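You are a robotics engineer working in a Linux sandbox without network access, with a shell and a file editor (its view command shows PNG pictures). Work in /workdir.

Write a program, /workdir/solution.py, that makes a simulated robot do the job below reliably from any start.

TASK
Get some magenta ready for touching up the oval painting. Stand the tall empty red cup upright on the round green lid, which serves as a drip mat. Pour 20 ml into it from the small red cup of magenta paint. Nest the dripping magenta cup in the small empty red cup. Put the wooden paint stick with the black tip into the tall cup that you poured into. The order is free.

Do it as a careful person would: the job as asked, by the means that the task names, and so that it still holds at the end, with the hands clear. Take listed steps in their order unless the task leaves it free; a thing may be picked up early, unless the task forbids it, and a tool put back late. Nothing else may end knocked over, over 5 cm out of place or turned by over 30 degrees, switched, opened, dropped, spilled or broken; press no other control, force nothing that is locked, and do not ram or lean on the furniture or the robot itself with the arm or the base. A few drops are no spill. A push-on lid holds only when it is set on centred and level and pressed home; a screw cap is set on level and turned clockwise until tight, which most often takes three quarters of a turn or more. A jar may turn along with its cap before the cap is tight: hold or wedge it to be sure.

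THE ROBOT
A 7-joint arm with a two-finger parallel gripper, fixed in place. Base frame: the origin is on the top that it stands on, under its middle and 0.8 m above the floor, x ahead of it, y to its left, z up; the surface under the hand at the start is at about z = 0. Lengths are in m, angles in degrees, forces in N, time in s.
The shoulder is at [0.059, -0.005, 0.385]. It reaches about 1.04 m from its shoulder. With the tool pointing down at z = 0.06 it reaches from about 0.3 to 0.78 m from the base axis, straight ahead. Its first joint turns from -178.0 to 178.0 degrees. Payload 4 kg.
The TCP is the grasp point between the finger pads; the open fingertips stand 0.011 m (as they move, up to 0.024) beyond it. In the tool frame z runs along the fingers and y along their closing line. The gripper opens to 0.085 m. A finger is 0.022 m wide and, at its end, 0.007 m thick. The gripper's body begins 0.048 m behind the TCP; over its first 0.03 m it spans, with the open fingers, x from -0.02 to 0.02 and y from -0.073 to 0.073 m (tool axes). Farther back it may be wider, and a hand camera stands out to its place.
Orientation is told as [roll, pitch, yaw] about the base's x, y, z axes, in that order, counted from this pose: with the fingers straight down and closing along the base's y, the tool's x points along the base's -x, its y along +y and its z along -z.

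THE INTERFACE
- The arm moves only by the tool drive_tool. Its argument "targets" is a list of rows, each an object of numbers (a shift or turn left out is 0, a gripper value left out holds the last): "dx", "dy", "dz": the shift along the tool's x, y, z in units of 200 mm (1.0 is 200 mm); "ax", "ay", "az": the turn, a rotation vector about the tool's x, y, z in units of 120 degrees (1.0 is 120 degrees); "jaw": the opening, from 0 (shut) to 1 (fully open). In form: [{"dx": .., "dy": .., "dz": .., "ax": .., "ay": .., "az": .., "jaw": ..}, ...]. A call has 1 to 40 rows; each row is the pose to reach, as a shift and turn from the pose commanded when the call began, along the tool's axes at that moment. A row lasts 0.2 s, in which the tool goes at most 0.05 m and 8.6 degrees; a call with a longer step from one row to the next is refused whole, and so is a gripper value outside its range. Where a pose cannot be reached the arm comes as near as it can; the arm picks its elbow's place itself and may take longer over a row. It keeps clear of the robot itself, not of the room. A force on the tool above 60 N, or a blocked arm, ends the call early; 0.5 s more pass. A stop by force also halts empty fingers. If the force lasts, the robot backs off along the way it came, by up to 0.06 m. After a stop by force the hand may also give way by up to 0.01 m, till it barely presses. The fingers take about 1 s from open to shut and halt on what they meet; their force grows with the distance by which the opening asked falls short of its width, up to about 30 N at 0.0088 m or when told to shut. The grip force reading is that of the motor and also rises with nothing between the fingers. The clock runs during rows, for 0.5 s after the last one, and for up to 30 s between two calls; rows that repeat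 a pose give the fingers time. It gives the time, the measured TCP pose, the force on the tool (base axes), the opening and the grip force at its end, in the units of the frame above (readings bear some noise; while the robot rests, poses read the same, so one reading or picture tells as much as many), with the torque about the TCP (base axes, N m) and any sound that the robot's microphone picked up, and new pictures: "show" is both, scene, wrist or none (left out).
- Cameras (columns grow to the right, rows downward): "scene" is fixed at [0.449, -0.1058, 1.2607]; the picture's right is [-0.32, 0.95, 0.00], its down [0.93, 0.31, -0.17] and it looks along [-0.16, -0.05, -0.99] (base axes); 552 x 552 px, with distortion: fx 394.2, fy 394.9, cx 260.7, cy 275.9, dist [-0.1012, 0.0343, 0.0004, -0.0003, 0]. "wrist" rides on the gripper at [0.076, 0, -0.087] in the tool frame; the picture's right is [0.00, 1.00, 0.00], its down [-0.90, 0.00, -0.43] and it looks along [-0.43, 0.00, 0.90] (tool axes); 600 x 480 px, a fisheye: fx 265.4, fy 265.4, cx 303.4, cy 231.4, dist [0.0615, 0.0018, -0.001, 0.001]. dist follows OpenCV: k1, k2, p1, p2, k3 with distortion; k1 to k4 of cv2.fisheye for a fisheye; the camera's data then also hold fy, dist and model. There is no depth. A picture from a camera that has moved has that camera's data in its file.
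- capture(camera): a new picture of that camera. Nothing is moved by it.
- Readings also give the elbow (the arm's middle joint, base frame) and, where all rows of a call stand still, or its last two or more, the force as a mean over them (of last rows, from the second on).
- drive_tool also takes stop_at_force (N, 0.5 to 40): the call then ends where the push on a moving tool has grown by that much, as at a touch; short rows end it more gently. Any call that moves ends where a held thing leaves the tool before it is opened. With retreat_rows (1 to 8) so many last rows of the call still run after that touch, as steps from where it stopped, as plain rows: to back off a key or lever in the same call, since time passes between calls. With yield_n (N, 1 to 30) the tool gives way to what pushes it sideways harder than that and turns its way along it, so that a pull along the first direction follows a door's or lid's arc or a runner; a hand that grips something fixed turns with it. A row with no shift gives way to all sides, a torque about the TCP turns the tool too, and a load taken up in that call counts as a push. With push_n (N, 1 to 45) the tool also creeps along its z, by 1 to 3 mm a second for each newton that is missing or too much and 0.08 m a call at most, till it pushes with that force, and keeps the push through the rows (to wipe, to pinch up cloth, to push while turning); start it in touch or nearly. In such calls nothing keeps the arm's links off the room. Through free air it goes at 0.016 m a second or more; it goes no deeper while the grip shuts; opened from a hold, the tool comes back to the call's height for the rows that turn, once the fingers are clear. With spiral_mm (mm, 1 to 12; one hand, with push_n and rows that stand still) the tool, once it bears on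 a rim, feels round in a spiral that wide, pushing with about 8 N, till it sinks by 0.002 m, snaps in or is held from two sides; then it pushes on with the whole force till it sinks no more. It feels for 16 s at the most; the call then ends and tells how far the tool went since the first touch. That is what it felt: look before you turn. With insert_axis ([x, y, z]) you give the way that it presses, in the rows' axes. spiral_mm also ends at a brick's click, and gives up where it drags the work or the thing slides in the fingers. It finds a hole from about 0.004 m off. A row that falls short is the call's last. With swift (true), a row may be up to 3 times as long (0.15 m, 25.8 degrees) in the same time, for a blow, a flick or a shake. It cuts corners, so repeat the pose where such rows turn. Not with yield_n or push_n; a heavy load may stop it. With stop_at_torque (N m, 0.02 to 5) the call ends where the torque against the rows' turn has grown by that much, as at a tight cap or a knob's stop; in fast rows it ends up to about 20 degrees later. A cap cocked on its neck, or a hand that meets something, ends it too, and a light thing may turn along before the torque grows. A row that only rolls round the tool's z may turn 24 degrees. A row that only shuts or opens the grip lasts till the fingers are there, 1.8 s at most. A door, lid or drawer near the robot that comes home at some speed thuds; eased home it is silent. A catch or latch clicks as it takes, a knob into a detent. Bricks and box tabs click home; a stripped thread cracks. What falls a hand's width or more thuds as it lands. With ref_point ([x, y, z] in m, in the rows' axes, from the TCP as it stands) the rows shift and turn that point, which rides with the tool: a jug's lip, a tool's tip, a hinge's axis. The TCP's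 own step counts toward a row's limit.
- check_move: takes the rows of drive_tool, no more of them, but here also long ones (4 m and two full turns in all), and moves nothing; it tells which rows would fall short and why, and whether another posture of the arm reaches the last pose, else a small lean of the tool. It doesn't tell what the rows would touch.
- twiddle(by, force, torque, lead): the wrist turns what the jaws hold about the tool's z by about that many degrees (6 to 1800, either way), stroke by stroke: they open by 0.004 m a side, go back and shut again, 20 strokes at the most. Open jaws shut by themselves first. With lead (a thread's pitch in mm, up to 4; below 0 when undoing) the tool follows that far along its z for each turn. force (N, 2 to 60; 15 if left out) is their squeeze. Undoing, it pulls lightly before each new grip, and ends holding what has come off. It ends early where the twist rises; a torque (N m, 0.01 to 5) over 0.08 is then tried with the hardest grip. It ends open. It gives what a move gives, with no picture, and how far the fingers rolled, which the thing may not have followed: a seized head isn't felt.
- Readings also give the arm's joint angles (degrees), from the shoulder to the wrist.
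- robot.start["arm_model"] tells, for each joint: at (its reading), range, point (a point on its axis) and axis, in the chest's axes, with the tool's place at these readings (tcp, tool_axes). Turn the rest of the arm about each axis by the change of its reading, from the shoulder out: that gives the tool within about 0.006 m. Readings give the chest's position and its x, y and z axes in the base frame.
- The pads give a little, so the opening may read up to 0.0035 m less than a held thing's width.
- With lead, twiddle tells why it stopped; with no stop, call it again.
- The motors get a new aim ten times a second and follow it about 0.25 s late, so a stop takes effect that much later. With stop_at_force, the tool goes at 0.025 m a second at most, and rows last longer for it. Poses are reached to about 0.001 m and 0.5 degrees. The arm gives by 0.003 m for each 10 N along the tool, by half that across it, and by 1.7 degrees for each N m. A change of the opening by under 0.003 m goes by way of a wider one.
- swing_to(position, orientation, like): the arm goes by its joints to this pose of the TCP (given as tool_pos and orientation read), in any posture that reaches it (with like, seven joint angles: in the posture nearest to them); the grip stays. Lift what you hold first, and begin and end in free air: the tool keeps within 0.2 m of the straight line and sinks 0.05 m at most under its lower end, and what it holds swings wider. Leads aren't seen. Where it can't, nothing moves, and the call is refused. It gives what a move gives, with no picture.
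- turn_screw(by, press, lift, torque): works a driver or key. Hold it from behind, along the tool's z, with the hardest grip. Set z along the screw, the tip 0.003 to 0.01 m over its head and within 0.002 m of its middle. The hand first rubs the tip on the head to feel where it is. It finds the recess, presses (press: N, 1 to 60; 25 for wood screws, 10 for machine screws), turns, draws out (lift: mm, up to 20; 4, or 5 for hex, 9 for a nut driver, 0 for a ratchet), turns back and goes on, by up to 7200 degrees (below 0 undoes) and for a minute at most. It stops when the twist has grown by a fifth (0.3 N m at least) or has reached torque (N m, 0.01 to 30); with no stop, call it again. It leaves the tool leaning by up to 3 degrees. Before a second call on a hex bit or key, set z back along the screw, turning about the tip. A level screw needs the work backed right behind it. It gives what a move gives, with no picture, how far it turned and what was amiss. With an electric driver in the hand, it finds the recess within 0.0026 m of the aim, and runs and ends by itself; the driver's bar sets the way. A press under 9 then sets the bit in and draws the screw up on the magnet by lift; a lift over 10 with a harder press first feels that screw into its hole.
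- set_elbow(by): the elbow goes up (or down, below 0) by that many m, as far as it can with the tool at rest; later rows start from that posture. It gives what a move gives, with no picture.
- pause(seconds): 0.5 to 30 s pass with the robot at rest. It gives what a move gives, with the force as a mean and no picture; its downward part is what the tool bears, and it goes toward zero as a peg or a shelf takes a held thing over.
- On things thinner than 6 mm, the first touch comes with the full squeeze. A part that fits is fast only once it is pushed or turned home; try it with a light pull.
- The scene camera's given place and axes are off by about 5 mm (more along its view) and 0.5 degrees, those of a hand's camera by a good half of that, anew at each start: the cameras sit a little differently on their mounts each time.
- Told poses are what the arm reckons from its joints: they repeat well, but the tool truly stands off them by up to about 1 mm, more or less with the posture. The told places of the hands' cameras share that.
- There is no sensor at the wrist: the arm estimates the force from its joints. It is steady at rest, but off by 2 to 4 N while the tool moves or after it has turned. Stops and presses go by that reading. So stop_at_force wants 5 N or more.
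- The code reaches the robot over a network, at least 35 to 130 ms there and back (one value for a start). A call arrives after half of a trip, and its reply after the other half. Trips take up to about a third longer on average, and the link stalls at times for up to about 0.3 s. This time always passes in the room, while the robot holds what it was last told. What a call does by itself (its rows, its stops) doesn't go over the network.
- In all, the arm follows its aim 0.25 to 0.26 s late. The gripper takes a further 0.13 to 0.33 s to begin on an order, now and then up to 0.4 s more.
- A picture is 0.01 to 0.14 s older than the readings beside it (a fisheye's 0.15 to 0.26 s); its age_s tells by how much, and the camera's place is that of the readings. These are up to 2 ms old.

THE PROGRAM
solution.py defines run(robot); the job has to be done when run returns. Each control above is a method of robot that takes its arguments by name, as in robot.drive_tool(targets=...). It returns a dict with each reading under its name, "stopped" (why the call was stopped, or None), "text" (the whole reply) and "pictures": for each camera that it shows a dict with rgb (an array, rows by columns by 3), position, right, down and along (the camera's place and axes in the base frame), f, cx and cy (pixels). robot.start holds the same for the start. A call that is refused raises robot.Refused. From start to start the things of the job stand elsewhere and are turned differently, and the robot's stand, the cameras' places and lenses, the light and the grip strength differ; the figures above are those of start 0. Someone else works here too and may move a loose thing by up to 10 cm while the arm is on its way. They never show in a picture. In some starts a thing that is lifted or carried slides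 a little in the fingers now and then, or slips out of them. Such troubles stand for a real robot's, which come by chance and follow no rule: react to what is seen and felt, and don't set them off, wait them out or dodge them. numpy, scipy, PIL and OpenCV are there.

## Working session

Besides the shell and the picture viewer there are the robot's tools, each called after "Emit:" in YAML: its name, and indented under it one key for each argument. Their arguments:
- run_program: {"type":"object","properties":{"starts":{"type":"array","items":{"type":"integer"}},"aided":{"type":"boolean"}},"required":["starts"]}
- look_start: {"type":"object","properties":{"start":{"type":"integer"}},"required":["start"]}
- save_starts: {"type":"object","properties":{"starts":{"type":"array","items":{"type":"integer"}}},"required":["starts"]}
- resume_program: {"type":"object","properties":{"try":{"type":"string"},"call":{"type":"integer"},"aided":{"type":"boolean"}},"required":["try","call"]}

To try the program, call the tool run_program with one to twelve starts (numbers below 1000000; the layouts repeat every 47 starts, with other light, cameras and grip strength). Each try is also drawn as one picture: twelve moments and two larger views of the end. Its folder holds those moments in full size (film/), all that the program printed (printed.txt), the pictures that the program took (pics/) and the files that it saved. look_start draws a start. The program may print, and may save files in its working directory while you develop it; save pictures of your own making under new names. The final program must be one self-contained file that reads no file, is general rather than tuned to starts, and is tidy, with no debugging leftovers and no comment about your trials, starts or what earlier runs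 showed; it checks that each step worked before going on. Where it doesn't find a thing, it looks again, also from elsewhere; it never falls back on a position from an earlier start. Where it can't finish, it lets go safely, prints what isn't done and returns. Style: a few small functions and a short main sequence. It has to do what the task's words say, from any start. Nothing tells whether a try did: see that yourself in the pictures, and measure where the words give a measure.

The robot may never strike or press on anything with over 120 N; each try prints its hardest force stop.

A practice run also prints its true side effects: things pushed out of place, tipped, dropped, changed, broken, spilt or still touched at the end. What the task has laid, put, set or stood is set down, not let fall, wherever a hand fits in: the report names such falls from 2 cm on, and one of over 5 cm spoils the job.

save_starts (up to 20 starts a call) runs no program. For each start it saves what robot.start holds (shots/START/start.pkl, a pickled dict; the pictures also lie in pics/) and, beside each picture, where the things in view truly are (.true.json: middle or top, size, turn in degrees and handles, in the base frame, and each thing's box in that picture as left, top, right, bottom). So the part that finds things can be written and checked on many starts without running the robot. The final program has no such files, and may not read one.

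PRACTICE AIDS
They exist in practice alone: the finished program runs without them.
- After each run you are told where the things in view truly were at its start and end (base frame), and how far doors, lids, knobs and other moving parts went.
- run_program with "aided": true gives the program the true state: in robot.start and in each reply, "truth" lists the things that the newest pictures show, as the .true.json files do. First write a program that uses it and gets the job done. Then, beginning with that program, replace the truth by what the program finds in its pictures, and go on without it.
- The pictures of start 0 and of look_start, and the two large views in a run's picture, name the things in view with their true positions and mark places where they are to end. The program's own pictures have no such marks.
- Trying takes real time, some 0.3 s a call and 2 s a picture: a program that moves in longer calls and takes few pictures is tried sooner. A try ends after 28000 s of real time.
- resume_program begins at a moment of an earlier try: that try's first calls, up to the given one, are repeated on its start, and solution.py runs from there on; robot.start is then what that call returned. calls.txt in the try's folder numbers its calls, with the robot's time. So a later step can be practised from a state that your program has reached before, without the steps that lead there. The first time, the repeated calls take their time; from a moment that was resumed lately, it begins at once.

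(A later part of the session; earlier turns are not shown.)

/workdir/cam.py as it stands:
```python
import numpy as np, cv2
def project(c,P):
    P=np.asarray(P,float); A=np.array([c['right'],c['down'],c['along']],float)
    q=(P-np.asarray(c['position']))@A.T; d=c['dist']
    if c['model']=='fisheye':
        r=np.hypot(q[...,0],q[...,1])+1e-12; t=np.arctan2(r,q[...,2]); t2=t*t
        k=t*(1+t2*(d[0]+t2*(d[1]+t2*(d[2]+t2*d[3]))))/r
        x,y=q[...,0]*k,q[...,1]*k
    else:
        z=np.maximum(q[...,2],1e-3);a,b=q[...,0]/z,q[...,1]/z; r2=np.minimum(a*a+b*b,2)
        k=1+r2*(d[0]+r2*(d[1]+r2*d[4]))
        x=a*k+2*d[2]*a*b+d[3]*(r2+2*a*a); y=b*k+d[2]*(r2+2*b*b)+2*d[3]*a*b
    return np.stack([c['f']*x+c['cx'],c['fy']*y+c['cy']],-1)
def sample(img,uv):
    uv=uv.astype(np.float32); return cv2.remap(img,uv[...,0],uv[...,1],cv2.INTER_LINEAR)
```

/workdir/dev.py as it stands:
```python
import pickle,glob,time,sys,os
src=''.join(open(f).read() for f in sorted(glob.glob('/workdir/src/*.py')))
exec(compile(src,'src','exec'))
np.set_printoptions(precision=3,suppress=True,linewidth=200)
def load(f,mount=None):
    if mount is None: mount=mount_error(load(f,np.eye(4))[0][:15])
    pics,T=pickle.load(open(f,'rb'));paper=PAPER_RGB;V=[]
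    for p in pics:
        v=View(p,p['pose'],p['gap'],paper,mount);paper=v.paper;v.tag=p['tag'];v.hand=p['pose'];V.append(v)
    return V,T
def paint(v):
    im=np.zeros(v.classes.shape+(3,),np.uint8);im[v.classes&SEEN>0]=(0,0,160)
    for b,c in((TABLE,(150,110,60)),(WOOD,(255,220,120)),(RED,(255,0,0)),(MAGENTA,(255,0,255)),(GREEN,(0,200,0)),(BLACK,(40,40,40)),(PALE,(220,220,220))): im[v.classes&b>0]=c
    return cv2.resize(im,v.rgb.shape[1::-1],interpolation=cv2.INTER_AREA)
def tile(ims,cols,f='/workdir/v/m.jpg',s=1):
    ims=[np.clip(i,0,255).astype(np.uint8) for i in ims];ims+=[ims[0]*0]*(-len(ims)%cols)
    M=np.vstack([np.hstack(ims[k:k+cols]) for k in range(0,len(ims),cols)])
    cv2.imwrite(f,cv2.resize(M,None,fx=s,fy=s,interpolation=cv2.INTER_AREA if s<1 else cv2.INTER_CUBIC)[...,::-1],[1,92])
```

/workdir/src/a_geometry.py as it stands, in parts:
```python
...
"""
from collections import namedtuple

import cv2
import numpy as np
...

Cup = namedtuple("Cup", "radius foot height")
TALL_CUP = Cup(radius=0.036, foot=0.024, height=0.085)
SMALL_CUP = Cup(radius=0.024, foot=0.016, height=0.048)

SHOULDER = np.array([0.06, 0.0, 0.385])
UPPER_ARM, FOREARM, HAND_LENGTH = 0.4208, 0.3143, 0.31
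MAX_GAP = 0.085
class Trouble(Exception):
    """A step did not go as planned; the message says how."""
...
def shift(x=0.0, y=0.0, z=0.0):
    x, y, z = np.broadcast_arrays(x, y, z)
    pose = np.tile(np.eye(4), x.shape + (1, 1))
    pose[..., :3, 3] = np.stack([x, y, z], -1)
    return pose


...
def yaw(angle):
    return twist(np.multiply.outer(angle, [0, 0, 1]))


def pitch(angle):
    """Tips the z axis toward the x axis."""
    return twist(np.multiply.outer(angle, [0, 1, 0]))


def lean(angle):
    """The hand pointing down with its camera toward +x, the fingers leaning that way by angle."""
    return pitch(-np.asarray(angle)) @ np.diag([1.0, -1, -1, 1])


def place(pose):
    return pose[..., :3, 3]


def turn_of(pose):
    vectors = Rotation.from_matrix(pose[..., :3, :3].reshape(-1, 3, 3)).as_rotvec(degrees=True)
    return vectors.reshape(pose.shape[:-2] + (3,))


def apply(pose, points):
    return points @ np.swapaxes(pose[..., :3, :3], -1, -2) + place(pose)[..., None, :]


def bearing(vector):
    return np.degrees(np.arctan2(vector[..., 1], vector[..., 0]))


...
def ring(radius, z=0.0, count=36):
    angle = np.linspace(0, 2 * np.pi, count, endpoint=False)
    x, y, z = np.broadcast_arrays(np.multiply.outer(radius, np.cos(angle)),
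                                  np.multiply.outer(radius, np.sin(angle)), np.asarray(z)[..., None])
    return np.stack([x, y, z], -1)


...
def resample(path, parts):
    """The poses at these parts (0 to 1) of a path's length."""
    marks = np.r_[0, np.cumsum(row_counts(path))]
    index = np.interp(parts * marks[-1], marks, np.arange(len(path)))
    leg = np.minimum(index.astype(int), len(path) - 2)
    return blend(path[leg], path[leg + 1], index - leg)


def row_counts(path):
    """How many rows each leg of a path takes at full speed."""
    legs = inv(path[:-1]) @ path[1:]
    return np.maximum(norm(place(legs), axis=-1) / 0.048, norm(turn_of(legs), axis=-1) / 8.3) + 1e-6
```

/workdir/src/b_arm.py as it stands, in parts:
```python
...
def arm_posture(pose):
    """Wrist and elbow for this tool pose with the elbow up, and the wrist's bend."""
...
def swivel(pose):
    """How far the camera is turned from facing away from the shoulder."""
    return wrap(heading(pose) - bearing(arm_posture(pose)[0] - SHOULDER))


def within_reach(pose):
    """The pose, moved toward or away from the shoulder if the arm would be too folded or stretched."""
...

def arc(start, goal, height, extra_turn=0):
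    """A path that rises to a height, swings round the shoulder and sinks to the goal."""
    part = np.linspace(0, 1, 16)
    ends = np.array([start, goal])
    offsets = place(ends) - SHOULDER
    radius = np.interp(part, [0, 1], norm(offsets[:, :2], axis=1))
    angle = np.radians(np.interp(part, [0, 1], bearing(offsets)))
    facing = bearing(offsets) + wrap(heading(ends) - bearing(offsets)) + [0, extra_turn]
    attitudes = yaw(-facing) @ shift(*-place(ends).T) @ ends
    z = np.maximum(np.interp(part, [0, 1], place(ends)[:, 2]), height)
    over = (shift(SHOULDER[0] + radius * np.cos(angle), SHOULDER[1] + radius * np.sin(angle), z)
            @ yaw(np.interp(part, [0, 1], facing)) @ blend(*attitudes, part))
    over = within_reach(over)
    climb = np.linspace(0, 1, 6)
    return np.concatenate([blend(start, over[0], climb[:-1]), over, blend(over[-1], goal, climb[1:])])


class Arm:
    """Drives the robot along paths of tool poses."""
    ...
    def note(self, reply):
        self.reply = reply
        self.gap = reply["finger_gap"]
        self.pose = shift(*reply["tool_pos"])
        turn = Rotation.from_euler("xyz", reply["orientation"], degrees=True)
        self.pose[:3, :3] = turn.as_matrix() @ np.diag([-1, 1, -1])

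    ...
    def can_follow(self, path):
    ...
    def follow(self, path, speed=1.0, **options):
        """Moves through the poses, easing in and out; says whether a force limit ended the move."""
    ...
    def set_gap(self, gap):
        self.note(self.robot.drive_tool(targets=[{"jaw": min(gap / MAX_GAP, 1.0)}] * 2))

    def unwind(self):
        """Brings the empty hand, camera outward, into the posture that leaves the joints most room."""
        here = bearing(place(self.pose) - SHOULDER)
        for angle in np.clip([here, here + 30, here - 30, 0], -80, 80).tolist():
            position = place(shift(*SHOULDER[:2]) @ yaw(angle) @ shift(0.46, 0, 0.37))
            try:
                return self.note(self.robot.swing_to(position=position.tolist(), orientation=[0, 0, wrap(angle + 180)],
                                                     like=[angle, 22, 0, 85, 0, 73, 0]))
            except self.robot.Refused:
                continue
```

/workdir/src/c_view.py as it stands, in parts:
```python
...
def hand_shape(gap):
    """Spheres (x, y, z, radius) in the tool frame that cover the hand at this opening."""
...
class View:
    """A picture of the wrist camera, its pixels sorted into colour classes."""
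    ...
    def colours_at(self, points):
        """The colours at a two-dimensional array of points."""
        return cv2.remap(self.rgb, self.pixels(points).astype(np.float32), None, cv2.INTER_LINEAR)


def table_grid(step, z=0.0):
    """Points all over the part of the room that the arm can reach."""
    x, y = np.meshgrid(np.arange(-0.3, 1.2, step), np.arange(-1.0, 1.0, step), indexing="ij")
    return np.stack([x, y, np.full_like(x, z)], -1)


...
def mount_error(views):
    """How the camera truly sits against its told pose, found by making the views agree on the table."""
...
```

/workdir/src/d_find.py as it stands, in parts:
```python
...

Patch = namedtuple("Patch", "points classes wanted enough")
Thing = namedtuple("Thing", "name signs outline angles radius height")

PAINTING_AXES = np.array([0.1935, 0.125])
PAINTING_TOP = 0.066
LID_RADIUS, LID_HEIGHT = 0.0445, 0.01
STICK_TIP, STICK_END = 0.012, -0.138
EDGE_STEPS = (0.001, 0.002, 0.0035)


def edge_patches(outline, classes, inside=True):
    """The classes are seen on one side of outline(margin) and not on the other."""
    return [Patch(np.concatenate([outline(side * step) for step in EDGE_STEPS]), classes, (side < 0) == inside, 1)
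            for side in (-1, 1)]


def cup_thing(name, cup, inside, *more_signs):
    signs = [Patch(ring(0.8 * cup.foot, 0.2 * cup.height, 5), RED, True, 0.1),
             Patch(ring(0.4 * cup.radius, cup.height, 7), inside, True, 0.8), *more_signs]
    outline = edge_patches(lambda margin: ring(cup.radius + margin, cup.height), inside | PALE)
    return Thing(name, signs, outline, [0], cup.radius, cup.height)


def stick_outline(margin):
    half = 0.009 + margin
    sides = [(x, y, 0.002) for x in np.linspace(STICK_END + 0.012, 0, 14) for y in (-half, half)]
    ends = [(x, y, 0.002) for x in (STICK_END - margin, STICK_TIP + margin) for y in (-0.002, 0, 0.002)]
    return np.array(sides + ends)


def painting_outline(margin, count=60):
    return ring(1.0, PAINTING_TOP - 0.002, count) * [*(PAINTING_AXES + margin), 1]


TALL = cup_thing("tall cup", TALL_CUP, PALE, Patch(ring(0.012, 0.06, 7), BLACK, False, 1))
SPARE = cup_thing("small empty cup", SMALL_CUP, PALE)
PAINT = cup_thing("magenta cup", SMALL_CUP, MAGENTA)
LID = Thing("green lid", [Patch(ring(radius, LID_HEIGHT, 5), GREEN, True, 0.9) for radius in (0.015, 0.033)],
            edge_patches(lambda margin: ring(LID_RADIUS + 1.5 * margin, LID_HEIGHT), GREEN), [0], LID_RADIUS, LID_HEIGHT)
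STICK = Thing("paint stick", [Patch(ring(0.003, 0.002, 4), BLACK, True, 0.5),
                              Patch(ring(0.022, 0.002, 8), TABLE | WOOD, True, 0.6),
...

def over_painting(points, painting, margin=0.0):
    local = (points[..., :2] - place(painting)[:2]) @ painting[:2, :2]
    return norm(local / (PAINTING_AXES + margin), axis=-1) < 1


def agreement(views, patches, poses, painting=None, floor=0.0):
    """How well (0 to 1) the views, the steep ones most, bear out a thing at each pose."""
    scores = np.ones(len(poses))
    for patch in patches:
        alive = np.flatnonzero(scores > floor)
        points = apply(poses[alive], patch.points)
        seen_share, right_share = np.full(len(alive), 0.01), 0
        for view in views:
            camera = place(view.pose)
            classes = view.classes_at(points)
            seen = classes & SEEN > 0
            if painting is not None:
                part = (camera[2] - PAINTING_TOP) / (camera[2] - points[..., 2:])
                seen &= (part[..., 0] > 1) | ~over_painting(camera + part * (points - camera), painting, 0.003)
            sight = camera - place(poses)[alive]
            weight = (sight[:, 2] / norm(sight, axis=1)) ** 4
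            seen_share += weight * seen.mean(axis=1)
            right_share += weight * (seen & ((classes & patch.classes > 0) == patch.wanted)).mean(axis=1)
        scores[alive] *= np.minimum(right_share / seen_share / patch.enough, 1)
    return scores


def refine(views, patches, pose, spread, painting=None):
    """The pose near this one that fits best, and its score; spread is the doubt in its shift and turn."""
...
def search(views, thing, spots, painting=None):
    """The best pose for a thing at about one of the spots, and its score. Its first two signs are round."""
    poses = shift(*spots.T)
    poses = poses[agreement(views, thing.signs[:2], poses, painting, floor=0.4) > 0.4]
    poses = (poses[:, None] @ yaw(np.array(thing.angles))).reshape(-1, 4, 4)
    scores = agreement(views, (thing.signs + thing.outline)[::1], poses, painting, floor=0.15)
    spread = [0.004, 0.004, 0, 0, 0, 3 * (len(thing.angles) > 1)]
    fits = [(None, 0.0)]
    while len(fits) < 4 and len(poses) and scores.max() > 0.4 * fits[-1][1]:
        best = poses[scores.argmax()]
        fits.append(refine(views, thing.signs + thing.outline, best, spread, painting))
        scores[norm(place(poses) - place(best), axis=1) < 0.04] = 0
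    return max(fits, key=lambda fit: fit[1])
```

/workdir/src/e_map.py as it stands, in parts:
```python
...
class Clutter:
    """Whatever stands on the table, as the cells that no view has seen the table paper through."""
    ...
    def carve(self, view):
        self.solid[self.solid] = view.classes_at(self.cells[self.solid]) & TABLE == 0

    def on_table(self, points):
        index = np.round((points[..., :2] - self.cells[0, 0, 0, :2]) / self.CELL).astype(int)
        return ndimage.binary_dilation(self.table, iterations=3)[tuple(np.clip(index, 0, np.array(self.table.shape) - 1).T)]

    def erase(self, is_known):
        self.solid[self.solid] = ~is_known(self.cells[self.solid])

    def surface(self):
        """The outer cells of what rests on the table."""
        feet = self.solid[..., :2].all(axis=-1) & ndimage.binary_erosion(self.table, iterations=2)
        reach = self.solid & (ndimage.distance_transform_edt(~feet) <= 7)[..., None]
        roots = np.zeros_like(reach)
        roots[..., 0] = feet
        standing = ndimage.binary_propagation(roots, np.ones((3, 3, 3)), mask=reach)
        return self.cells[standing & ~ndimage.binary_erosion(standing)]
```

View /workdir/v/m.jpg

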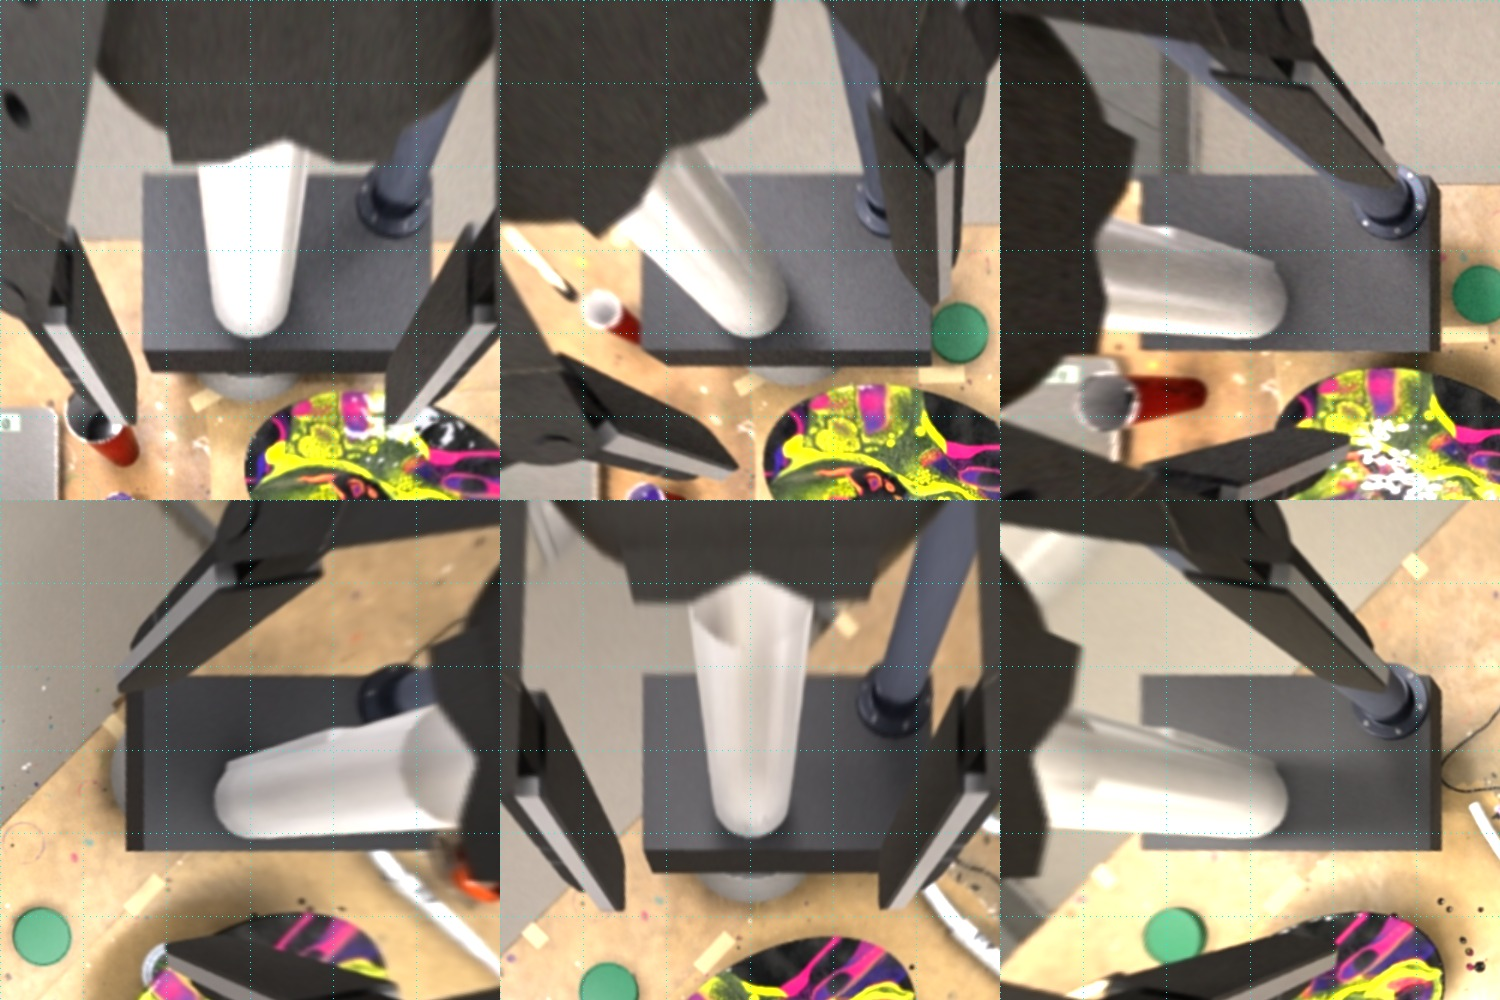

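```bash
cd /workdir && cat > t7.py <<'EOF'
import pickle,numpy as np,cv2
from cam import *
ims=[]
u=np.arange(-.3,.3,.004);X,Y=np.meshgrid(u,u,indexing='ij')
for s in range(47):
    c=pickle.load(open(f'shots/{s}/start.pkl','rb'))['pictures']['scene']
    im=np.clip(sample(c['rgb'],project(c,np.dstack([X,Y,X*0+.1])))*1.4,0,255).astype(np.uint8)
    P=lambda x,y:(int((y+.3)/.004),int((x+.3)/.004))
    cv2.rectangle(im,P(-.09,-.13),P(.12,.218),(0,255,0),1);cv2.circle(im,P(-.052,.17),7,(255,0,0),1);ims.append(im)
ims.append(ims[0]*0)
cv2.imwrite('v/m.jpg',np.vstack([np.hstack(ims[k:k+8]) for k in range(0,48,8)])[...,::-1])
EOF
python3 t7.py
```

```text
(no output)
```

View /workdir/v/m.jpg

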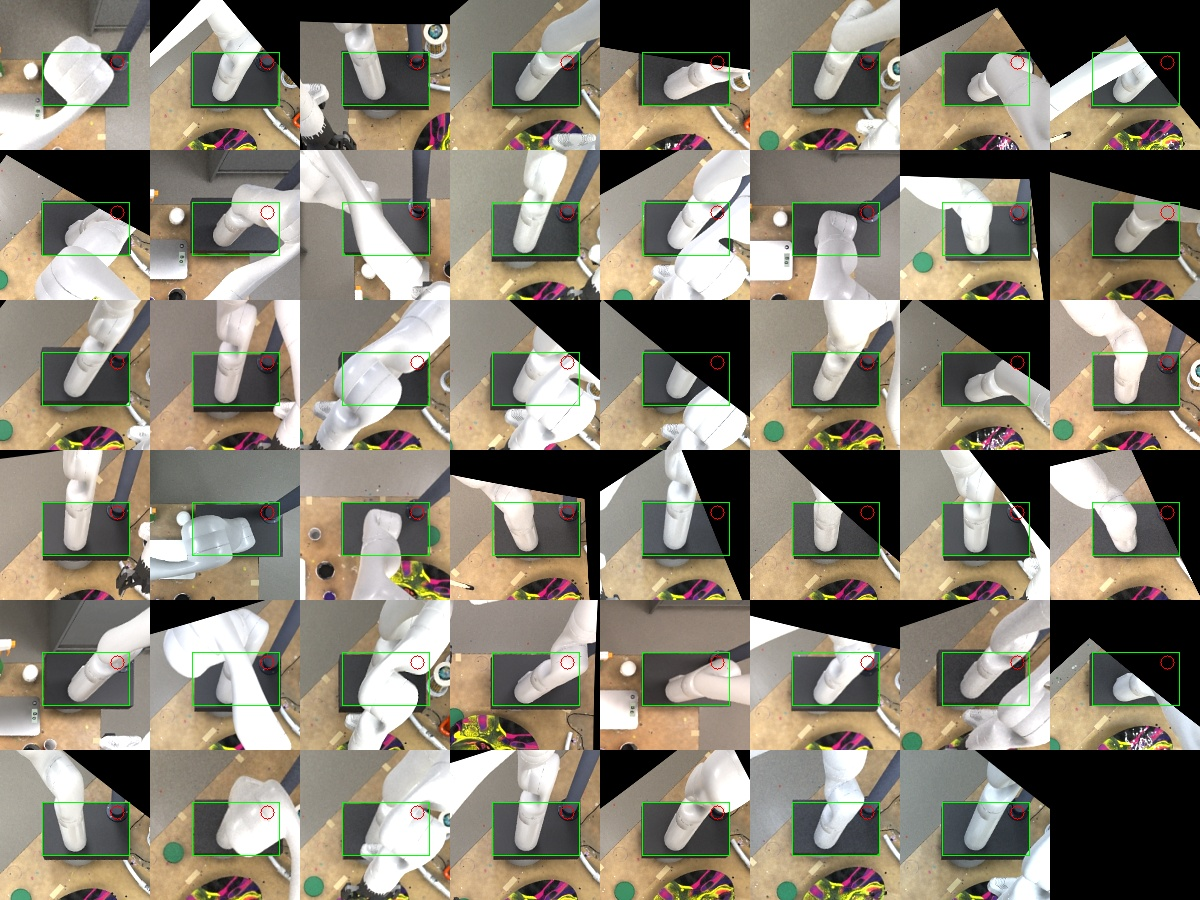

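```bash
cd /workdir
cat runs/014_start73/printed.txt | cut -c1-160 | tail -15; ls runs/014_start73/pics | grep png | tr '\n' ' '; python3 - <<'EOF'
import pickle,numpy as np,cv2
P=pickle.load(open('/workdir/runs/014_start73/pics.pkl','rb'));print(len(P))
W=[p for p in P if p['cam']=='wrist']
for k,p in enumerate(W): print(k,p['t'],p['tool_pos'],p['orientation'])
ims=[W[k]['rgb'][:400,100:500] for k in (2,5,-8,-6,-5,-3,-2,-1)]
cv2.imwrite('/workdir/v/m.jpg',np.vstack([np.hstack(ims[:4]),np.hstack(ims[4:])])[...,::-1])
EOF
```

```text
grip 31.5 [0.3973, -0.1026, 0.0485] [-0.1, 20.1, 89.6] gap 0.0442 10.7 F [1.3, -2.3, 2.3] None [21.7, 53.8, 29.2, 128.0, -44.6, 4.4, -49.1] []
10 40.9 10 0.0442 None [-0.2, 10.2, 100.4]
20 43.1 20 0.0442 None [0.3, -0.2, 99.6]
30 45.1 30 0.0442 None [-0.3, -10.0, 100.1]
35 51.5 35 0.0442 None [0.4, -14.6, 100.0]
40 57.9 40 0.0442 None [-0.4, -20.3, 100.4]
45 64.3 45 0.0442 None [0.2, -24.9, 99.7]
50 70.7 50 0.0442 None [-0.1, -29.8, 99.9]
55 77.0 55 0.0442 None [0.0, -35.2, 100.0]
60 83.5 60 0.0442 None [0.2, -39.8, 100.1]
65 89.9 65 0.0442 None [0.1, -45.1, 99.7]
70 96.3 70 0.0442 None [0.1, -50.3, 100.1]
000_scene.png 000_wrist.png 003_wrist.png 004_wrist.png 005_wrist.png 010_wrist.png 012_wrist.png 015_wrist.png 016_wrist.png 017_wrist.png 019_wrist.png 024_wrist.png 027_wrist.png 028_wrist.png 031_wrist.png 032_wrist.png 035_wrist.png 036_wrist.png 039_wrist.png 040_wrist.png 043_wrist.png 044_wrist.png 047_wrist.png 048_wrist.png 051_wrist.png 052_wrist.png 055_wrist.png 056_wrist.png 059_wrist.png 064_wrist.png 065_scene.png 065_wrist.png 30
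0 11.8 [0.3765, -0.4433, 0.1397] [0.1, 35.0, 150.1]
1 13.4 [0.4174, -0.4665, 0.0728] [-0.1, 34.9, 150.1]
2 15.4 [0.4171, -0.4666, 0.074] [-0.2, 34.8, 150.0]
3 21.2 [0.2768, -0.3745, 0.0921] [-0.1, 35.0, 150.0]
4 23.8 [0.2702, -0.3707, 0.2182] [0.1, 0.2, 149.7]
5 28.0 [0.3971, -0.083, 0.1042] [0.2, 19.7, 90.2]
6 29.4 [0.3974, -0.1029, 0.0481] [-0.2, 20.2, 90.1]
7 31.5 [0.3973, -0.1026, 0.0485] [-0.1, 20.1, 89.6]
8 34.6 [0.3966, -0.103, 0.1874] [-0.3, 20.0, 90.0]
9 45.1 [0.2647, -0.3401, 0.1492] [-0.3, -10.0, 100.1]
10 None [0.2647, -0.3401, 0.1492] [-0.3, -10.0, 100.1]
11 51.5 [0.2643, -0.3404, 0.146] [0.4, -14.6, 100.0]
12 None [0.2643, -0.3404, 0.146] [0.4, -14.6, 100.0]
13 57.9 [0.265, -0.3419, 0.1437] [-0.4, -20.3, 100.4]
14 None [0.265, -0.3419, 0.1437] [-0.4, -20.3, 100.4]
15 64.3 [0.265, -0.3435, 0.1423] [0.2, -24.9, 99.7]
16 None [0.265, -0.3435, 0.1423] [0.2, -24.9, 99.7]
17 70.7 [0.2654, -0.3443, 0.1415] [-0.1, -29.8, 99.9]
18 None [0.2654, -0.3443, 0.1415] [-0.1, -29.8, 99.9]
19 77.0 [0.2657, -0.3464, 0.139] [0.0, -35.2, 100.0]
20 None [0.2657, -0.3464, 0.139] [0.0, -35.2, 100.0]
21 83.5 [0.2657, -0.3481, 0.1382] [0.2, -39.8, 100.1]
22 None [0.2657, -0.3481, 0.1382] [0.2, -39.8, 100.1]
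23 89.9 [0.2663, -0.3493, 0.1375] [0.1, -45.1, 99.7]
24 None [0.2663, -0.3493, 0.1375] [0.1, -45.1, 99.7]
25 96.3 [0.2664, -0.3517, 0.1355] [0.1, -50.3, 100.1]
26 None [0.2664, -0.3517, 0.1355] [0.1, -50.3, 100.1]
27 None [0.2648, -0.3359, 0.1581] [0.0, 20.2, 100.0]
28 109.3 [0.2559, -0.2928, 0.2174] [0.1, 0.1, 100.1]
```

View /workdir/v/m.jpg

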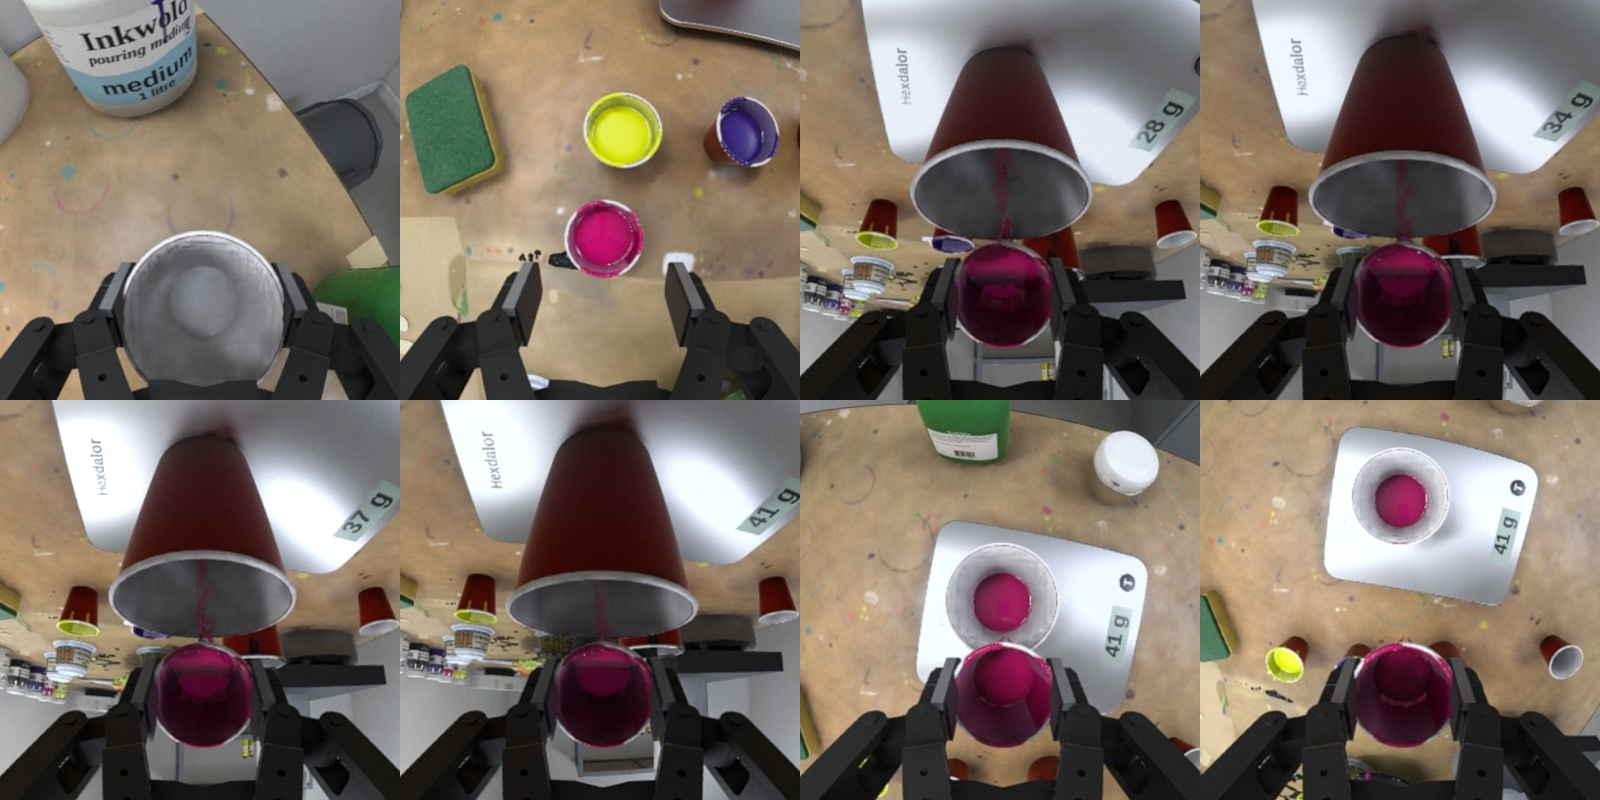

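```bash
cd /workdir && python3 - <<'EOF'
s=open('src/a_geometry.py').read()
s=s.replace("from collections import namedtuple\n","from collections import namedtuple\nfrom dataclasses import dataclass\n")
s=s.replace('''Cup = namedtuple("Cup", "radius foot height")
TALL_CUP = Cup(radius=0.036, foot=0.024, height=0.085)
SMALL_CUP = Cup(radius=0.024, foot=0.016, height=0.048)

''','')
s=s.replace('''def row_counts(path):''','''def densify(path, rows=0.4):
    """The path's own poses and enough between them to test it for collisions."""
    path = np.asarray(path)
    count = int(row_counts(path).sum() / rows) + 2
    return np.concatenate([path, resample(path, np.linspace(0, 1, count))])


def row_counts(path):''')
open('src/a_geometry.py','w').write(s)
s=open('src/b_arm.py').read()
s=s.replace("def arc(start, goal, height, extra_turn=0):","def arc(start, goal, height):").replace(" + [0, extra_turn]","")
open('src/b_arm.py','w').write(s)
s=open('src/d_find.py').read()
a=s.index('Patch = namedtuple');b=s.index('def over_painting')
s=s[:a]+'''Patch = namedtuple("Patch", "points classes wanted enough")

PAINTING_AXES = np.array([0.1935, 0.125])
STICK_TIP, STICK_END = 0.012, -0.138
EDGE_STEPS = (0.001, 0.002, 0.0035)


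@dataclass(eq=False)
class Thing:
    """A thing's frame is at its foot; the stick's lies in the black tip, with x pointing out of that end."""
    name: str
    radius: float
    height: float
    body: np.ndarray
    signs: list
    outline: list
    angles: range = range(1)
    hold_gap: float = 0.0
    open_gap: float = 0.0
    hold_depth: float = 0.0


def edge_patches(outline, classes, inside=True):
    """The classes are seen on one side of outline(margin) and not on the other."""
    return [Patch(np.concatenate([outline(side * step) for step in EDGE_STEPS]), classes, (side < 0) == inside, 1)
            for side in (-1, 1)]


def red_cup(name, radius, foot, height, inside, more_signs=(), **grasp):
    body = ring(np.linspace(foot, radius, 5), np.linspace(0, height, 5), 16).reshape(-1, 3)
    signs = [Patch(ring(0.8 * foot, 0.2 * height, 5), RED, True, 0.1),
             Patch(ring(0.4 * radius, height, 7), inside, True, 0.8), *more_signs]
    outline = edge_patches(lambda margin: ring(radius + margin, height), inside | PALE)
    return Thing(name, radius, height, body, signs, outline, **grasp)


def stick_outline(margin):
    half = 0.009 + margin
    sides = [(x, y, 0.002) for x in np.linspace(STICK_END + 0.012, 0, 14) for y in (-half, half)]
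    ends = [(x, y, 0.002) for x in (STICK_END - margin, STICK_TIP + margin) for y in (-0.002, 0, 0.002)]
    return np.array(sides + ends)


def painting_outline(margin, z=0.064, count=60):
    return ring(1.0, z, count) * [*(PAINTING_AXES + margin), 1]


TALL = red_cup("tall cup", 0.036, 0.024, 0.085, PALE, [Patch(ring(0.012, 0.06, 7), BLACK, False, 1)],
               hold_gap=0.0655, open_gap=MAX_GAP, hold_depth=0.012)
SPARE = red_cup("small empty cup", 0.024, 0.016, 0.048, PALE, hold_gap=0.041, open_gap=0.064, hold_depth=0.0)
PAINT = red_cup("magenta cup", 0.024, 0.016, 0.048, MAGENTA, hold_gap=0.041, open_gap=0.064, hold_depth=0.0)
LID = Thing("green lid", 0.0445, 0.01, ring(np.linspace(0.01, 0.0445, 4), 0.01, 24).reshape(-1, 3),
            signs=[Patch(ring(radius, 0.01, 5), GREEN, True, 0.9) for radius in (0.015, 0.033)],
            outline=edge_patches(lambda margin: ring(0.0445 + 1.5 * margin, 0.01), GREEN))
STICK = Thing("paint stick", 0.009, 0.002, stick_outline(0),
              signs=[Patch(ring(0.003, 0.002, 4), BLACK, True, 0.5),
                     Patch(ring(0.022, 0.002, 8), TABLE | WOOD, True, 0.6),
                     Patch(place(shift(np.linspace(STICK_END + 0.01, -0.04, 7), 0, 0.002)), WOOD, True, 0.9)],
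              outline=edge_patches(stick_outline, WOOD | BLACK | PALE), angles=range(0, 360, 5),
              hold_gap=0.015, open_gap=0.032)
PAINTING = Thing("painting", 0.125, 0.066,
                 np.concatenate([painting_outline(0, 0.06, 240)]
                                + [painting_outline(-inset, 0.066, 240) for inset in np.arange(0, 0.125, 0.006)]),
                 signs=[Patch(ring(radius, 0.066, 8), TABLE | WOOD | PALE, False, 0.7) for radius in (0.05, 0.1)],
                 outline=edge_patches(lambda margin: painting_outline(2.5 * margin), TABLE | WOOD, inside=False),
                 angles=range(0, 180, 10))


'''+s[b:]
s=s.replace("camera[2] - PAINTING_TOP","camera[2] - PAINTING.height").replace("(thing.signs + thing.outline)[::1]","thing.signs + thing.outline").replace("yaw(np.array(thing.angles))","yaw(list(thing.angles))")
open('src/d_find.py','w').write(s)
s=open('src/e_map.py').read()
a=s.index('    def surface(self):')
s=s[:a]+'''    def surface(self):
        """The outer cells of what rises from the table, with all that may jut out from the tall pieces."""
        rising = np.logical_and.accumulate(self.solid, axis=2) & ndimage.binary_erosion(self.table, iterations=2)[..., None]
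        near_tall = ndimage.distance_transform_edt(~rising[..., 12]) <= 6
        kept = ndimage.binary_dilation(rising, iterations=2, mask=self.solid) | (self.solid & near_tall[..., None])
        return self.cells[kept & ~ndimage.binary_erosion(kept)]


def over_stand(points):
    return (np.abs(points[..., :2] - [0.015, 0.044]) < [0.125, 0.194]).all(axis=-1)


def stand_points():
    """The robot's plate, the camera's pole and the arm's column."""
    plate = np.mgrid[-0.09:0.12:22j, -0.13:0.218:36j, 0.02:0.1:5j].reshape(3, -1).T
    pole = ring(0.03, np.arange(0.1, 1.0, 0.015), 12) + [-0.052, 0.17, 0]
    column = ring(0.05, np.arange(0.1, 0.44, 0.015), 16) + SHOULDER * [1, 1, 0]
    return np.concatenate([plate, pole.reshape(-1, 3), column.reshape(-1, 3)])


class Room:
    """Tells how much room the hand, the forearm and a held thing have along a path."""

    AMPLE = 0.03

    def __init__(self, points):
        self.tree = spatial.cKDTree(points)

    def around(self, points):
        return self.tree.query(points, distance_upper_bound=0.09)[0].clip(max=0.09)

    def gaps(self, path, gap, load=None):
        """The least distance to an obstacle for each part of the hand, or of its load (points in the tool frame)."""
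        poses = densify(path)
        if load is not None:
            return self.around(apply(poses, load)).min(axis=0).clip(max=self.AMPLE)
        spheres = hand_shape(gap)
        centres = apply(poses, spheres[:, :3])
        table = np.where(spheres[:, 3] > 0.012, centres[..., 2], 1)
        wrist, elbow, _ = arm_posture(poses)
        forearm = self.around(np.linspace(wrist, elbow, 6, axis=1)[:, 1:]) - 0.055
        hand = np.minimum(self.around(centres), table) - spheres[:, 3]
        return np.c_[hand, forearm].min(axis=0).clip(max=self.AMPLE)


def strain(path):
    """0 where the joints have ample room all along the path, 1 where one of them comes to its end."""
    poses = densify(path)
    wrist, _, bend = arm_posture(poses)
    span = norm(wrist - SHOULDER, axis=-1)
    return max(np.max([(span - 0.68) / 0.049, (0.31 - span) / 0.055, (bend - 90) / 23,
                       (np.abs(swivel(poses)) - 60) / 105]), 0)
'''
open('src/e_map.py','w').write(s)
EOF
cat > src/f_bench.py <<'EOF'


# ---------------------------------------------------------------- looking and planning

# The way to the work, the work and the way out, as tool poses; grip is the tool's pose in the held thing's frame.
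Move = namedtuple("Move", "anchor grip way_in way_out")
HEADINGS = np.arange(0, 360, 10)
FOUND = 0.4


def from_shoulder(angle, radius, z, side=0.0):
    return shift(*SHOULDER[:2]) @ yaw(angle) @ shift(radius, side, z)


def middle(thing, pose):
    return place(pose @ shift((STICK_TIP + STICK_END) / 2 if thing is STICK else 0))


class Bench:
    """What the robot knows of the table and of the thing in its hand."""

    def __init__(self, arm):
        self.arm = arm
        self.paper, self.mount = PAPER_RGB, np.eye(4)
        self.clutter = None
        self.poses = {}
        self.held = self.grip = None
        self.poured = 0.0

    def shoot(self):
        return self.arm.robot.capture(camera="wrist")["pictures"]["wrist"], self.arm.pose, self.arm.gap

    def develop(self, shot):
        view = View(*shot, self.paper, self.mount)
        self.paper = view.paper
        if self.clutter:
            self.clutter.carve(view)
        return view

    def look(self):
        return self.develop(self.shoot())

    def visit(self, poses, count):
        """Pictures from the first poses that the arm can reach, keeping above all clutter."""
        shots = []
        for pose in poses:
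            path = arc(self.arm.pose, within_reach(pose), 0.3)
            if len(shots) < count and self.arm.can_follow(path):
                self.arm.follow(path)
                shots.append(self.shoot())
        return shots

    def sweep(self, offset=0):
        """Pictures of the whole table."""
        angles = np.array([-80, -40, 0, 40, 80]) + offset
        near = from_shoulder(angles, 0.32, 0.36) @ yaw([-30, 50, -50, 50, -10]) @ lean(0)
        far = from_shoulder(angles[::-1], 0.5, 0.36) @ lean(30)
        return self.visit([*near, *far], 10)

    def survey(self):
        """Calibrates the camera, maps the clutter and finds the painting and the things of the job."""
        shots = self.sweep()
        self.mount = mount_error([self.develop(shot) for shot in shots])
        views = [self.develop(shot) for shot in shots]
        self.clutter = Clutter(views)
        for thing in (PAINTING, TALL, PAINT, SPARE, LID, STICK):
            self.search_table(thing, views)

    def search_table(self, thing, views):
        spots = table_grid(0.025 if thing is PAINTING else 0.008).reshape(-1, 3)
        pose, score = self.search(thing, views, spots[self.clutter.on_table(spots)])
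        if score > 0.6 * FOUND:
            self.poses[thing] = pose

    def search(self, thing, views, spots):
        painting = None if thing is PAINTING else self.poses.get(PAINTING)
        if thing is SPARE and TALL in self.poses:
            spots = spots[norm((spots - place(self.poses[TALL]))[:, :2], axis=1) > TALL.radius + 0.01]
        return search(views, thing, spots, painting)

    def search_near(self, thing, views):
        """Looks for the thing as far from its last place as someone may have moved it; says whether it is there."""
        last = place(self.poses[thing])
        spots = np.mgrid[-0.15:0.15:0.006, -0.15:0.15:0.006, 0:1].reshape(3, -1).T
        pose, score = self.search(thing, views, last + spots[norm(spots, axis=1) < 0.15])
        if score > FOUND:
            self.poses[thing] = pose
        return score > FOUND

    def inspect(self, target, count):
        """Views of a place on the table from above, the hand being empty."""
        offset = target - SHOULDER
        radius = norm(offset[:2])
        attitude = lean(np.interp(radius, [0.35, 0.7, 0.9], [5, 25, 45]))
        stations = [(-0.13, 0.1), (-0.13, -0.1), (-0.06, 0)][-count:] + [(0.03, -0.1), (0.03, 0.1), (0.1, 0)]
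        poses = [from_shoulder(bearing(offset), radius + out, 0.29, side) @ attitude for out, side in stations]
        return [self.develop(shot) for shot in self.visit(poses, count)]

    def locate(self, thing, count=2):
        """Finds the thing afresh: near its last place, else anywhere on the table."""
        for offset in (15, -15, None):
            if thing in self.poses and self.search_near(thing, self.inspect(middle(thing, self.poses[thing]), count)):
                return self.poses[thing]
            if offset:
                self.search_table(thing, [self.develop(shot) for shot in self.sweep(offset)])
        raise Trouble(f"the {thing.name} is not to be seen")

    def confirm(self, thing, view):
        """Refines the thing's pose from a close view; says whether it is still where it was."""
        spread = [0.003, 0.003, 0, 0, 0, 1.5 * (thing is STICK)]
        pose, score = refine([view], thing.outline, self.poses[thing], spread, self.poses.get(PAINTING))
        still = score > FOUND and norm(place(pose) - place(self.poses[thing])) < 0.012
        if still:
            self.poses[thing] = pose
        return still

    def room(self, *ignored):
        """All obstacles but the held thing and the ignored ones."""
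        clutter = self.clutter
        clutter.erase(over_stand)
        points = [stand_points()]
        for thing, pose in self.poses.items():
            if thing is self.held:
                continue
            body = apply(pose, thing.body)
            footprint = spatial.cKDTree(body[:, :2])
            clutter.erase(lambda cells: footprint.query(cells[:, :2], distance_upper_bound=0.014)[0] < 1)
            if thing not in ignored:
                points.append(body)
        return Room(np.concatenate(points + [clutter.surface()]))

    def load(self):
        return None if self.held is None else apply(inv(self.grip), self.held.body)

    def cost(self, room, thing, move, taking):
        """Near 0 for a move with ample room, infinite for one that cannot be made."""
        path = np.array([*move.way_in, *move.way_out])
        effort = strain(path)
        if effort > 1:
            return np.inf
        overhead = within_reach(shift(z=0.12) @ path[0])
        gaps = room.gaps([overhead, *path], thing.open_gap)
        if move.grip is not None:
            carried = [move.way_in[-1], *move.way_out] if taking else move.way_in
            gaps = np.r_[gaps, room.gaps(carried, None, apply(inv(move.grip), thing.body)).min()]
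        if gaps.min() < -0.006:
            return np.inf
        crowding = (1 - gaps / room.AMPLE) ** 2
        return crowding.max() + 3 * crowding.mean() + 1500 * max(0.003 - gaps.min(), 0) + 0.6 * effort ** 3

    def ranked(self, room, thing, moves, taking):
        costs = [self.cost(room, thing, move, taking) for move in moves]
        return [(costs[index], moves[index]) for index in np.argsort(costs) if np.isfinite(costs[index])]

    def approach(self, room, ranking):
        """Brings the hand to the start of the best move that the arm can make, and returns that move."""
        for _, move in ranking[:25]:
            ways = [arc(self.arm.pose, move.way_in[0], height) for height in np.arange(0.1, 0.42, 0.06)]
            gaps = np.array([self.narrowest(room, way) for way in ways])
            for way in (ways[np.argmax(gaps >= gaps.max() - 0.002)], ways[-1]):
                if self.arm.can_follow([*way, *move.way_in[1:], *move.way_out]):
                    self.arm.follow(way, 0.55 if self.held else 1.0)
                    return move
        raise Trouble("the hand has no clear way there")

    def narrowest(self, room, way):
        gap = room.gaps(way, self.arm.gap).min()
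        return gap if self.held is None else min(gap, room.gaps(way, None, self.load()).min())
EOF
cat > src/g_skills.py <<'EOF'


# ---------------------------------------------------------------- moves

NESTED_HEIGHT = 0.026
CUP_FLOOR = 0.002
TARGET_ML = 20.0
GUARD_FORCE = 10


def upright(pose):
    return shift(*place(pose))


def backed(pose, distance=0.07):
    return pose @ shift(z=-distance)


def way_from_painting(bench, thing, pose, wanted):
    """The shortest shift that takes a round thing's middle the wanted distance from the painting's edge."""
    if PAINTING not in bench.poses or thing is STICK:
        return np.zeros(3)
    edge = apply(bench.poses[PAINTING], painting_outline(0, 0, 720))
    offsets = (place(pose) - edge) * [1, 1, 0]
    nearest = offsets[norm(offsets, axis=1).argmin()]
    side = -1 if over_painting(place(pose), bench.poses[PAINTING]) else 1
    return side * nearest / norm(nearest) * max(wanted - side * norm(nearest), 0)


def fingertip(tilt):
    """The leaning hand with the lowest corner of its nearly shut fingertips at the origin."""
    return lean(tilt) @ shift(0.011 * np.sign(tilt), 0, -0.0235)


def cup_grip(cup, tilt):
    return shift(z=cup.height) @ lean(tilt) @ shift(z=cup.hold_depth)


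def taking_moves(bench, thing, grip):
    pose = bench.poses[thing]
    aside = way_from_painting(bench, thing, pose, thing.radius + 0.012)
    moves = []
    for anchor in [np.eye(4)] if thing is STICK else yaw(HEADINGS):
        grasp = pose @ anchor @ grip
        lifts = [shift(z=0.004), shift(*aside[:2], 0.004), shift(*aside[:2], 0.075)]
        moves.append(Move(anchor, grip, [backed(grasp), grasp], [lift @ grasp for lift in lifts]))
    return moves


def lookout(target, thing):
    """From here the camera sees the target beyond the held thing."""
    return shift(z=target.height) @ lean(20) @ shift(-0.025, 0, -0.085 - max(thing.height, 0.04))


def setting_path(height):
    return [shift(z=height + 0.075), shift(z=height + 0.035), shift(z=height)]


def pouring_pose(angle):
    """The magenta cup, tipped by the angle with its lip low over the tall cup, in the tall cup's frame."""
    rise = min(PAINT.height * np.cos(np.radians(angle)), 0.022 / np.tan(np.radians(angle + 9)))
    return shift(-0.01, 0, TALL.height + 0.008 + rise) @ pitch(angle) @ shift(-PAINT.radius, 0, -PAINT.height)


def pouring_path(first, last):
    return [pouring_pose(angle) for angle in np.linspace(first, last, 9)]


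def dipping_path():
    """The stick going in steeply and then leaning toward the rim, in the tall cup's frame."""
    stages = [(0.004, TALL.height + 0.03, 12), (0.008, 0.015, 12), (0.012, CUP_FLOOR + 0.004, 24)]
    return [shift(x, 0, z) @ pitch(90 - slant) @ shift(-STICK_TIP) for x, z, slant in stages]


JOBS = {"stand": (TALL, LID, setting_path(LID.height)),
        "pour": (PAINT, TALL, pouring_path(0, 64)),
        "nest": (PAINT, SPARE, setting_path(NESTED_HEIGHT)),
        "dip": (STICK, TALL, dipping_path())}


def job_moves(bench, job, grip):
    thing, target, path = JOBS[job]
    moves = []
    for anchor in yaw(HEADINGS):
        frame = bench.poses[target] @ anchor
        work = [frame @ pose @ grip for pose in path]
        leave = work[0] if job == "pour" else backed(work[-1])
        moves.append(Move(anchor, grip, [frame @ lookout(target, thing), *work], [leave]))
    return moves


def job_room(bench, job):
    thing, target, _ = JOBS[job]
    return bench.room(thing, target)


# ---------------------------------------------------------------- skills

def take(bench, thing, grips, jobs):
    """Picks the thing up with the grip that best suits both the taking and the jobs that follow."""
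    arm = bench.arm
    room = bench.room(thing)
    rooms = {job: job_room(bench, job) for job in jobs}
    ranking = []
    for grip, dislike in grips:
        options = bench.ranked(room, thing, taking_moves(bench, thing, grip), taking=True)
        for job in jobs if options else []:
            dislike += min(bench.cost(rooms[job], thing, move, False) for move in job_moves(bench, job, grip))
        ranking += [(cost + dislike, move) for cost, move in options if np.isfinite(dislike)]
    if not ranking:
        raise NoGrasp(f"there is no room to grasp the {thing.name}")
    arm.set_gap(thing.open_gap)
    planned = bench.poses[thing]
    move = bench.approach(bench.room(), sorted(ranking, key=lambda option: option[0]))
    if not bench.confirm(thing, bench.look()):
        raise Trouble(f"the {thing.name} is no longer where it was")
    way_in, way_out = (bench.poses[thing] @ inv(planned) @ np.array(way) for way in (move.way_in, move.way_out))
    reach_in(arm, way_in, to_touch=thing is STICK)
    arm.set_gap(thing.hold_gap)
    bench.held = thing
    bench.grip = inv(bench.poses[thing] @ move.anchor) @ arm.pose
    if not 0 < arm.gap - thing.hold_gap + 0.0005 < 0.008:
        raise Trouble(f"the fingers did not close on the {thing.name}")
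    return way_out


class NoGrasp(Trouble):
    """The hand cannot get at a thing where it lies."""


def reach_in(arm, way_in, to_touch):
    """Goes to the last pose, gently at the end; with to_touch, on until the fingertips meet what lies there."""
    goal = way_in[-1]
    arm.follow([way_in[0], backed(goal, 0.04)], 0.5)
    if arm.follow([shift(z=0.005 * to_touch) @ goal], 0.12, stop_at_force=GUARD_FORCE):
        raise Trouble("the hand met something on its way in")
    if to_touch and not arm.follow([shift(z=-0.005) @ goal], 0.025, stop_at_force=5):
        raise Trouble("the fingertips found nothing to touch")


def check_hold(bench, view):
    """Measures how the held thing now sits in the fingers."""
    thing, hand = bench.held, bench.arm.pose
    if abs(bench.arm.gap - thing.hold_gap - 0.003) > 0.005:
        raise Lost(f"the fingers have let go of the {thing.name}")
    pivot = shift(*place(bench.grip))
    patches = [patch._replace(points=apply(inv(pivot), patch.points)) for patch in thing.outline]
    expected = hand @ inv(bench.grip) @ pivot
    before = agreement([view], patches, expected[None])[0]
    pose, score = refine([view], patches, expected, [0.003, 0.001, 0.004, 3, 6, 2 * (thing is STICK)])
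    bench.debug = (before, score, inv(expected) @ pose)
    if score < 0.15:
        raise Lost(f"the {thing.name} is not in the fingers")


class Lost(Trouble):
    """The held thing has left the fingers."""


def lift(bench, way_out):
    bench.arm.follow(way_out, 0.25)
    check_hold(bench, bench.look())


def release(bench, pose):
    """Lets go of the held thing, which then stands at the pose, and backs away."""
    thing = bench.held
    bench.arm.set_gap(thing.open_gap)
    bench.poses[thing], bench.held = pose, None
    bench.arm.follow([backed(bench.arm.pose)], 0.3)


def bring(bench, job):
    """Carries the held thing to where the job's target is in view; returns the target's frame and that view."""
    thing, target, _ = JOBS[job]
    for _ in range(4):
        room = job_room(bench, job)
        move = bench.approach(bench.room(), bench.ranked(room, thing, job_moves(bench, job, bench.grip), taking=False))
        view = bench.look()
        check_hold(bench, view)
        if bench.confirm(target, view):
            return bench.poses[target] @ move.anchor, view
        views = [view]
        for offset in (shift(-0.06, 0, -0.06), shift(-0.12, 0, -0.1)):
            path = [within_reach(move.way_in[0] @ offset)]
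            if bench.arm.can_follow(path):
                bench.arm.follow(path, 0.4)
                views.append(bench.look())
        if not bench.search_near(target, views):
            break
    raise Trouble(f"the {target.name} is not to be seen")


def slide(bench, thing, spot, travel):
    """Presses the fingertips on a spot of a flat thing (in its frame) and draws it over the table."""
    arm, room, planned = bench.arm, bench.room(thing), bench.poses[thing]
    moves = []
    for attitude in (yaw(HEADINGS)[:, None] @ np.array([fingertip(tilt) for tilt in (-15, 15, 30, 45)])).reshape(-1, 4, 4):
        touch = upright(planned @ shift(*spot, thing.height)) @ attitude
        moves.append(Move(None, None, [backed(touch), touch], [shift(*travel) @ touch, backed(shift(*travel) @ touch)]))
    arm.set_gap(0.0)
    move = bench.approach(bench.room(), bench.ranked(room, thing, moves, taking=False))
    if not bench.confirm(thing, bench.look()):
        raise Trouble(f"the {thing.name} is no longer where it was")
    reach_in(arm, bench.poses[thing] @ inv(planned) @ np.array(move.way_in), to_touch=True)
    pressed = shift(z=-0.0012) @ arm.pose
    arm.follow([pressed, shift(*travel) @ pressed], 0.08)
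    arm.follow([backed(arm.pose)], 0.3)
    arm.set_gap(MAX_GAP)
    bench.poses[thing] = shift(*travel) @ bench.poses[thing]


def paint_volume(view, cup):
    """Millilitres in the tall cup at this pose, from the height at which its wall meets the paint."""
    heights = np.arange(-0.01, 0.04, 0.0002)
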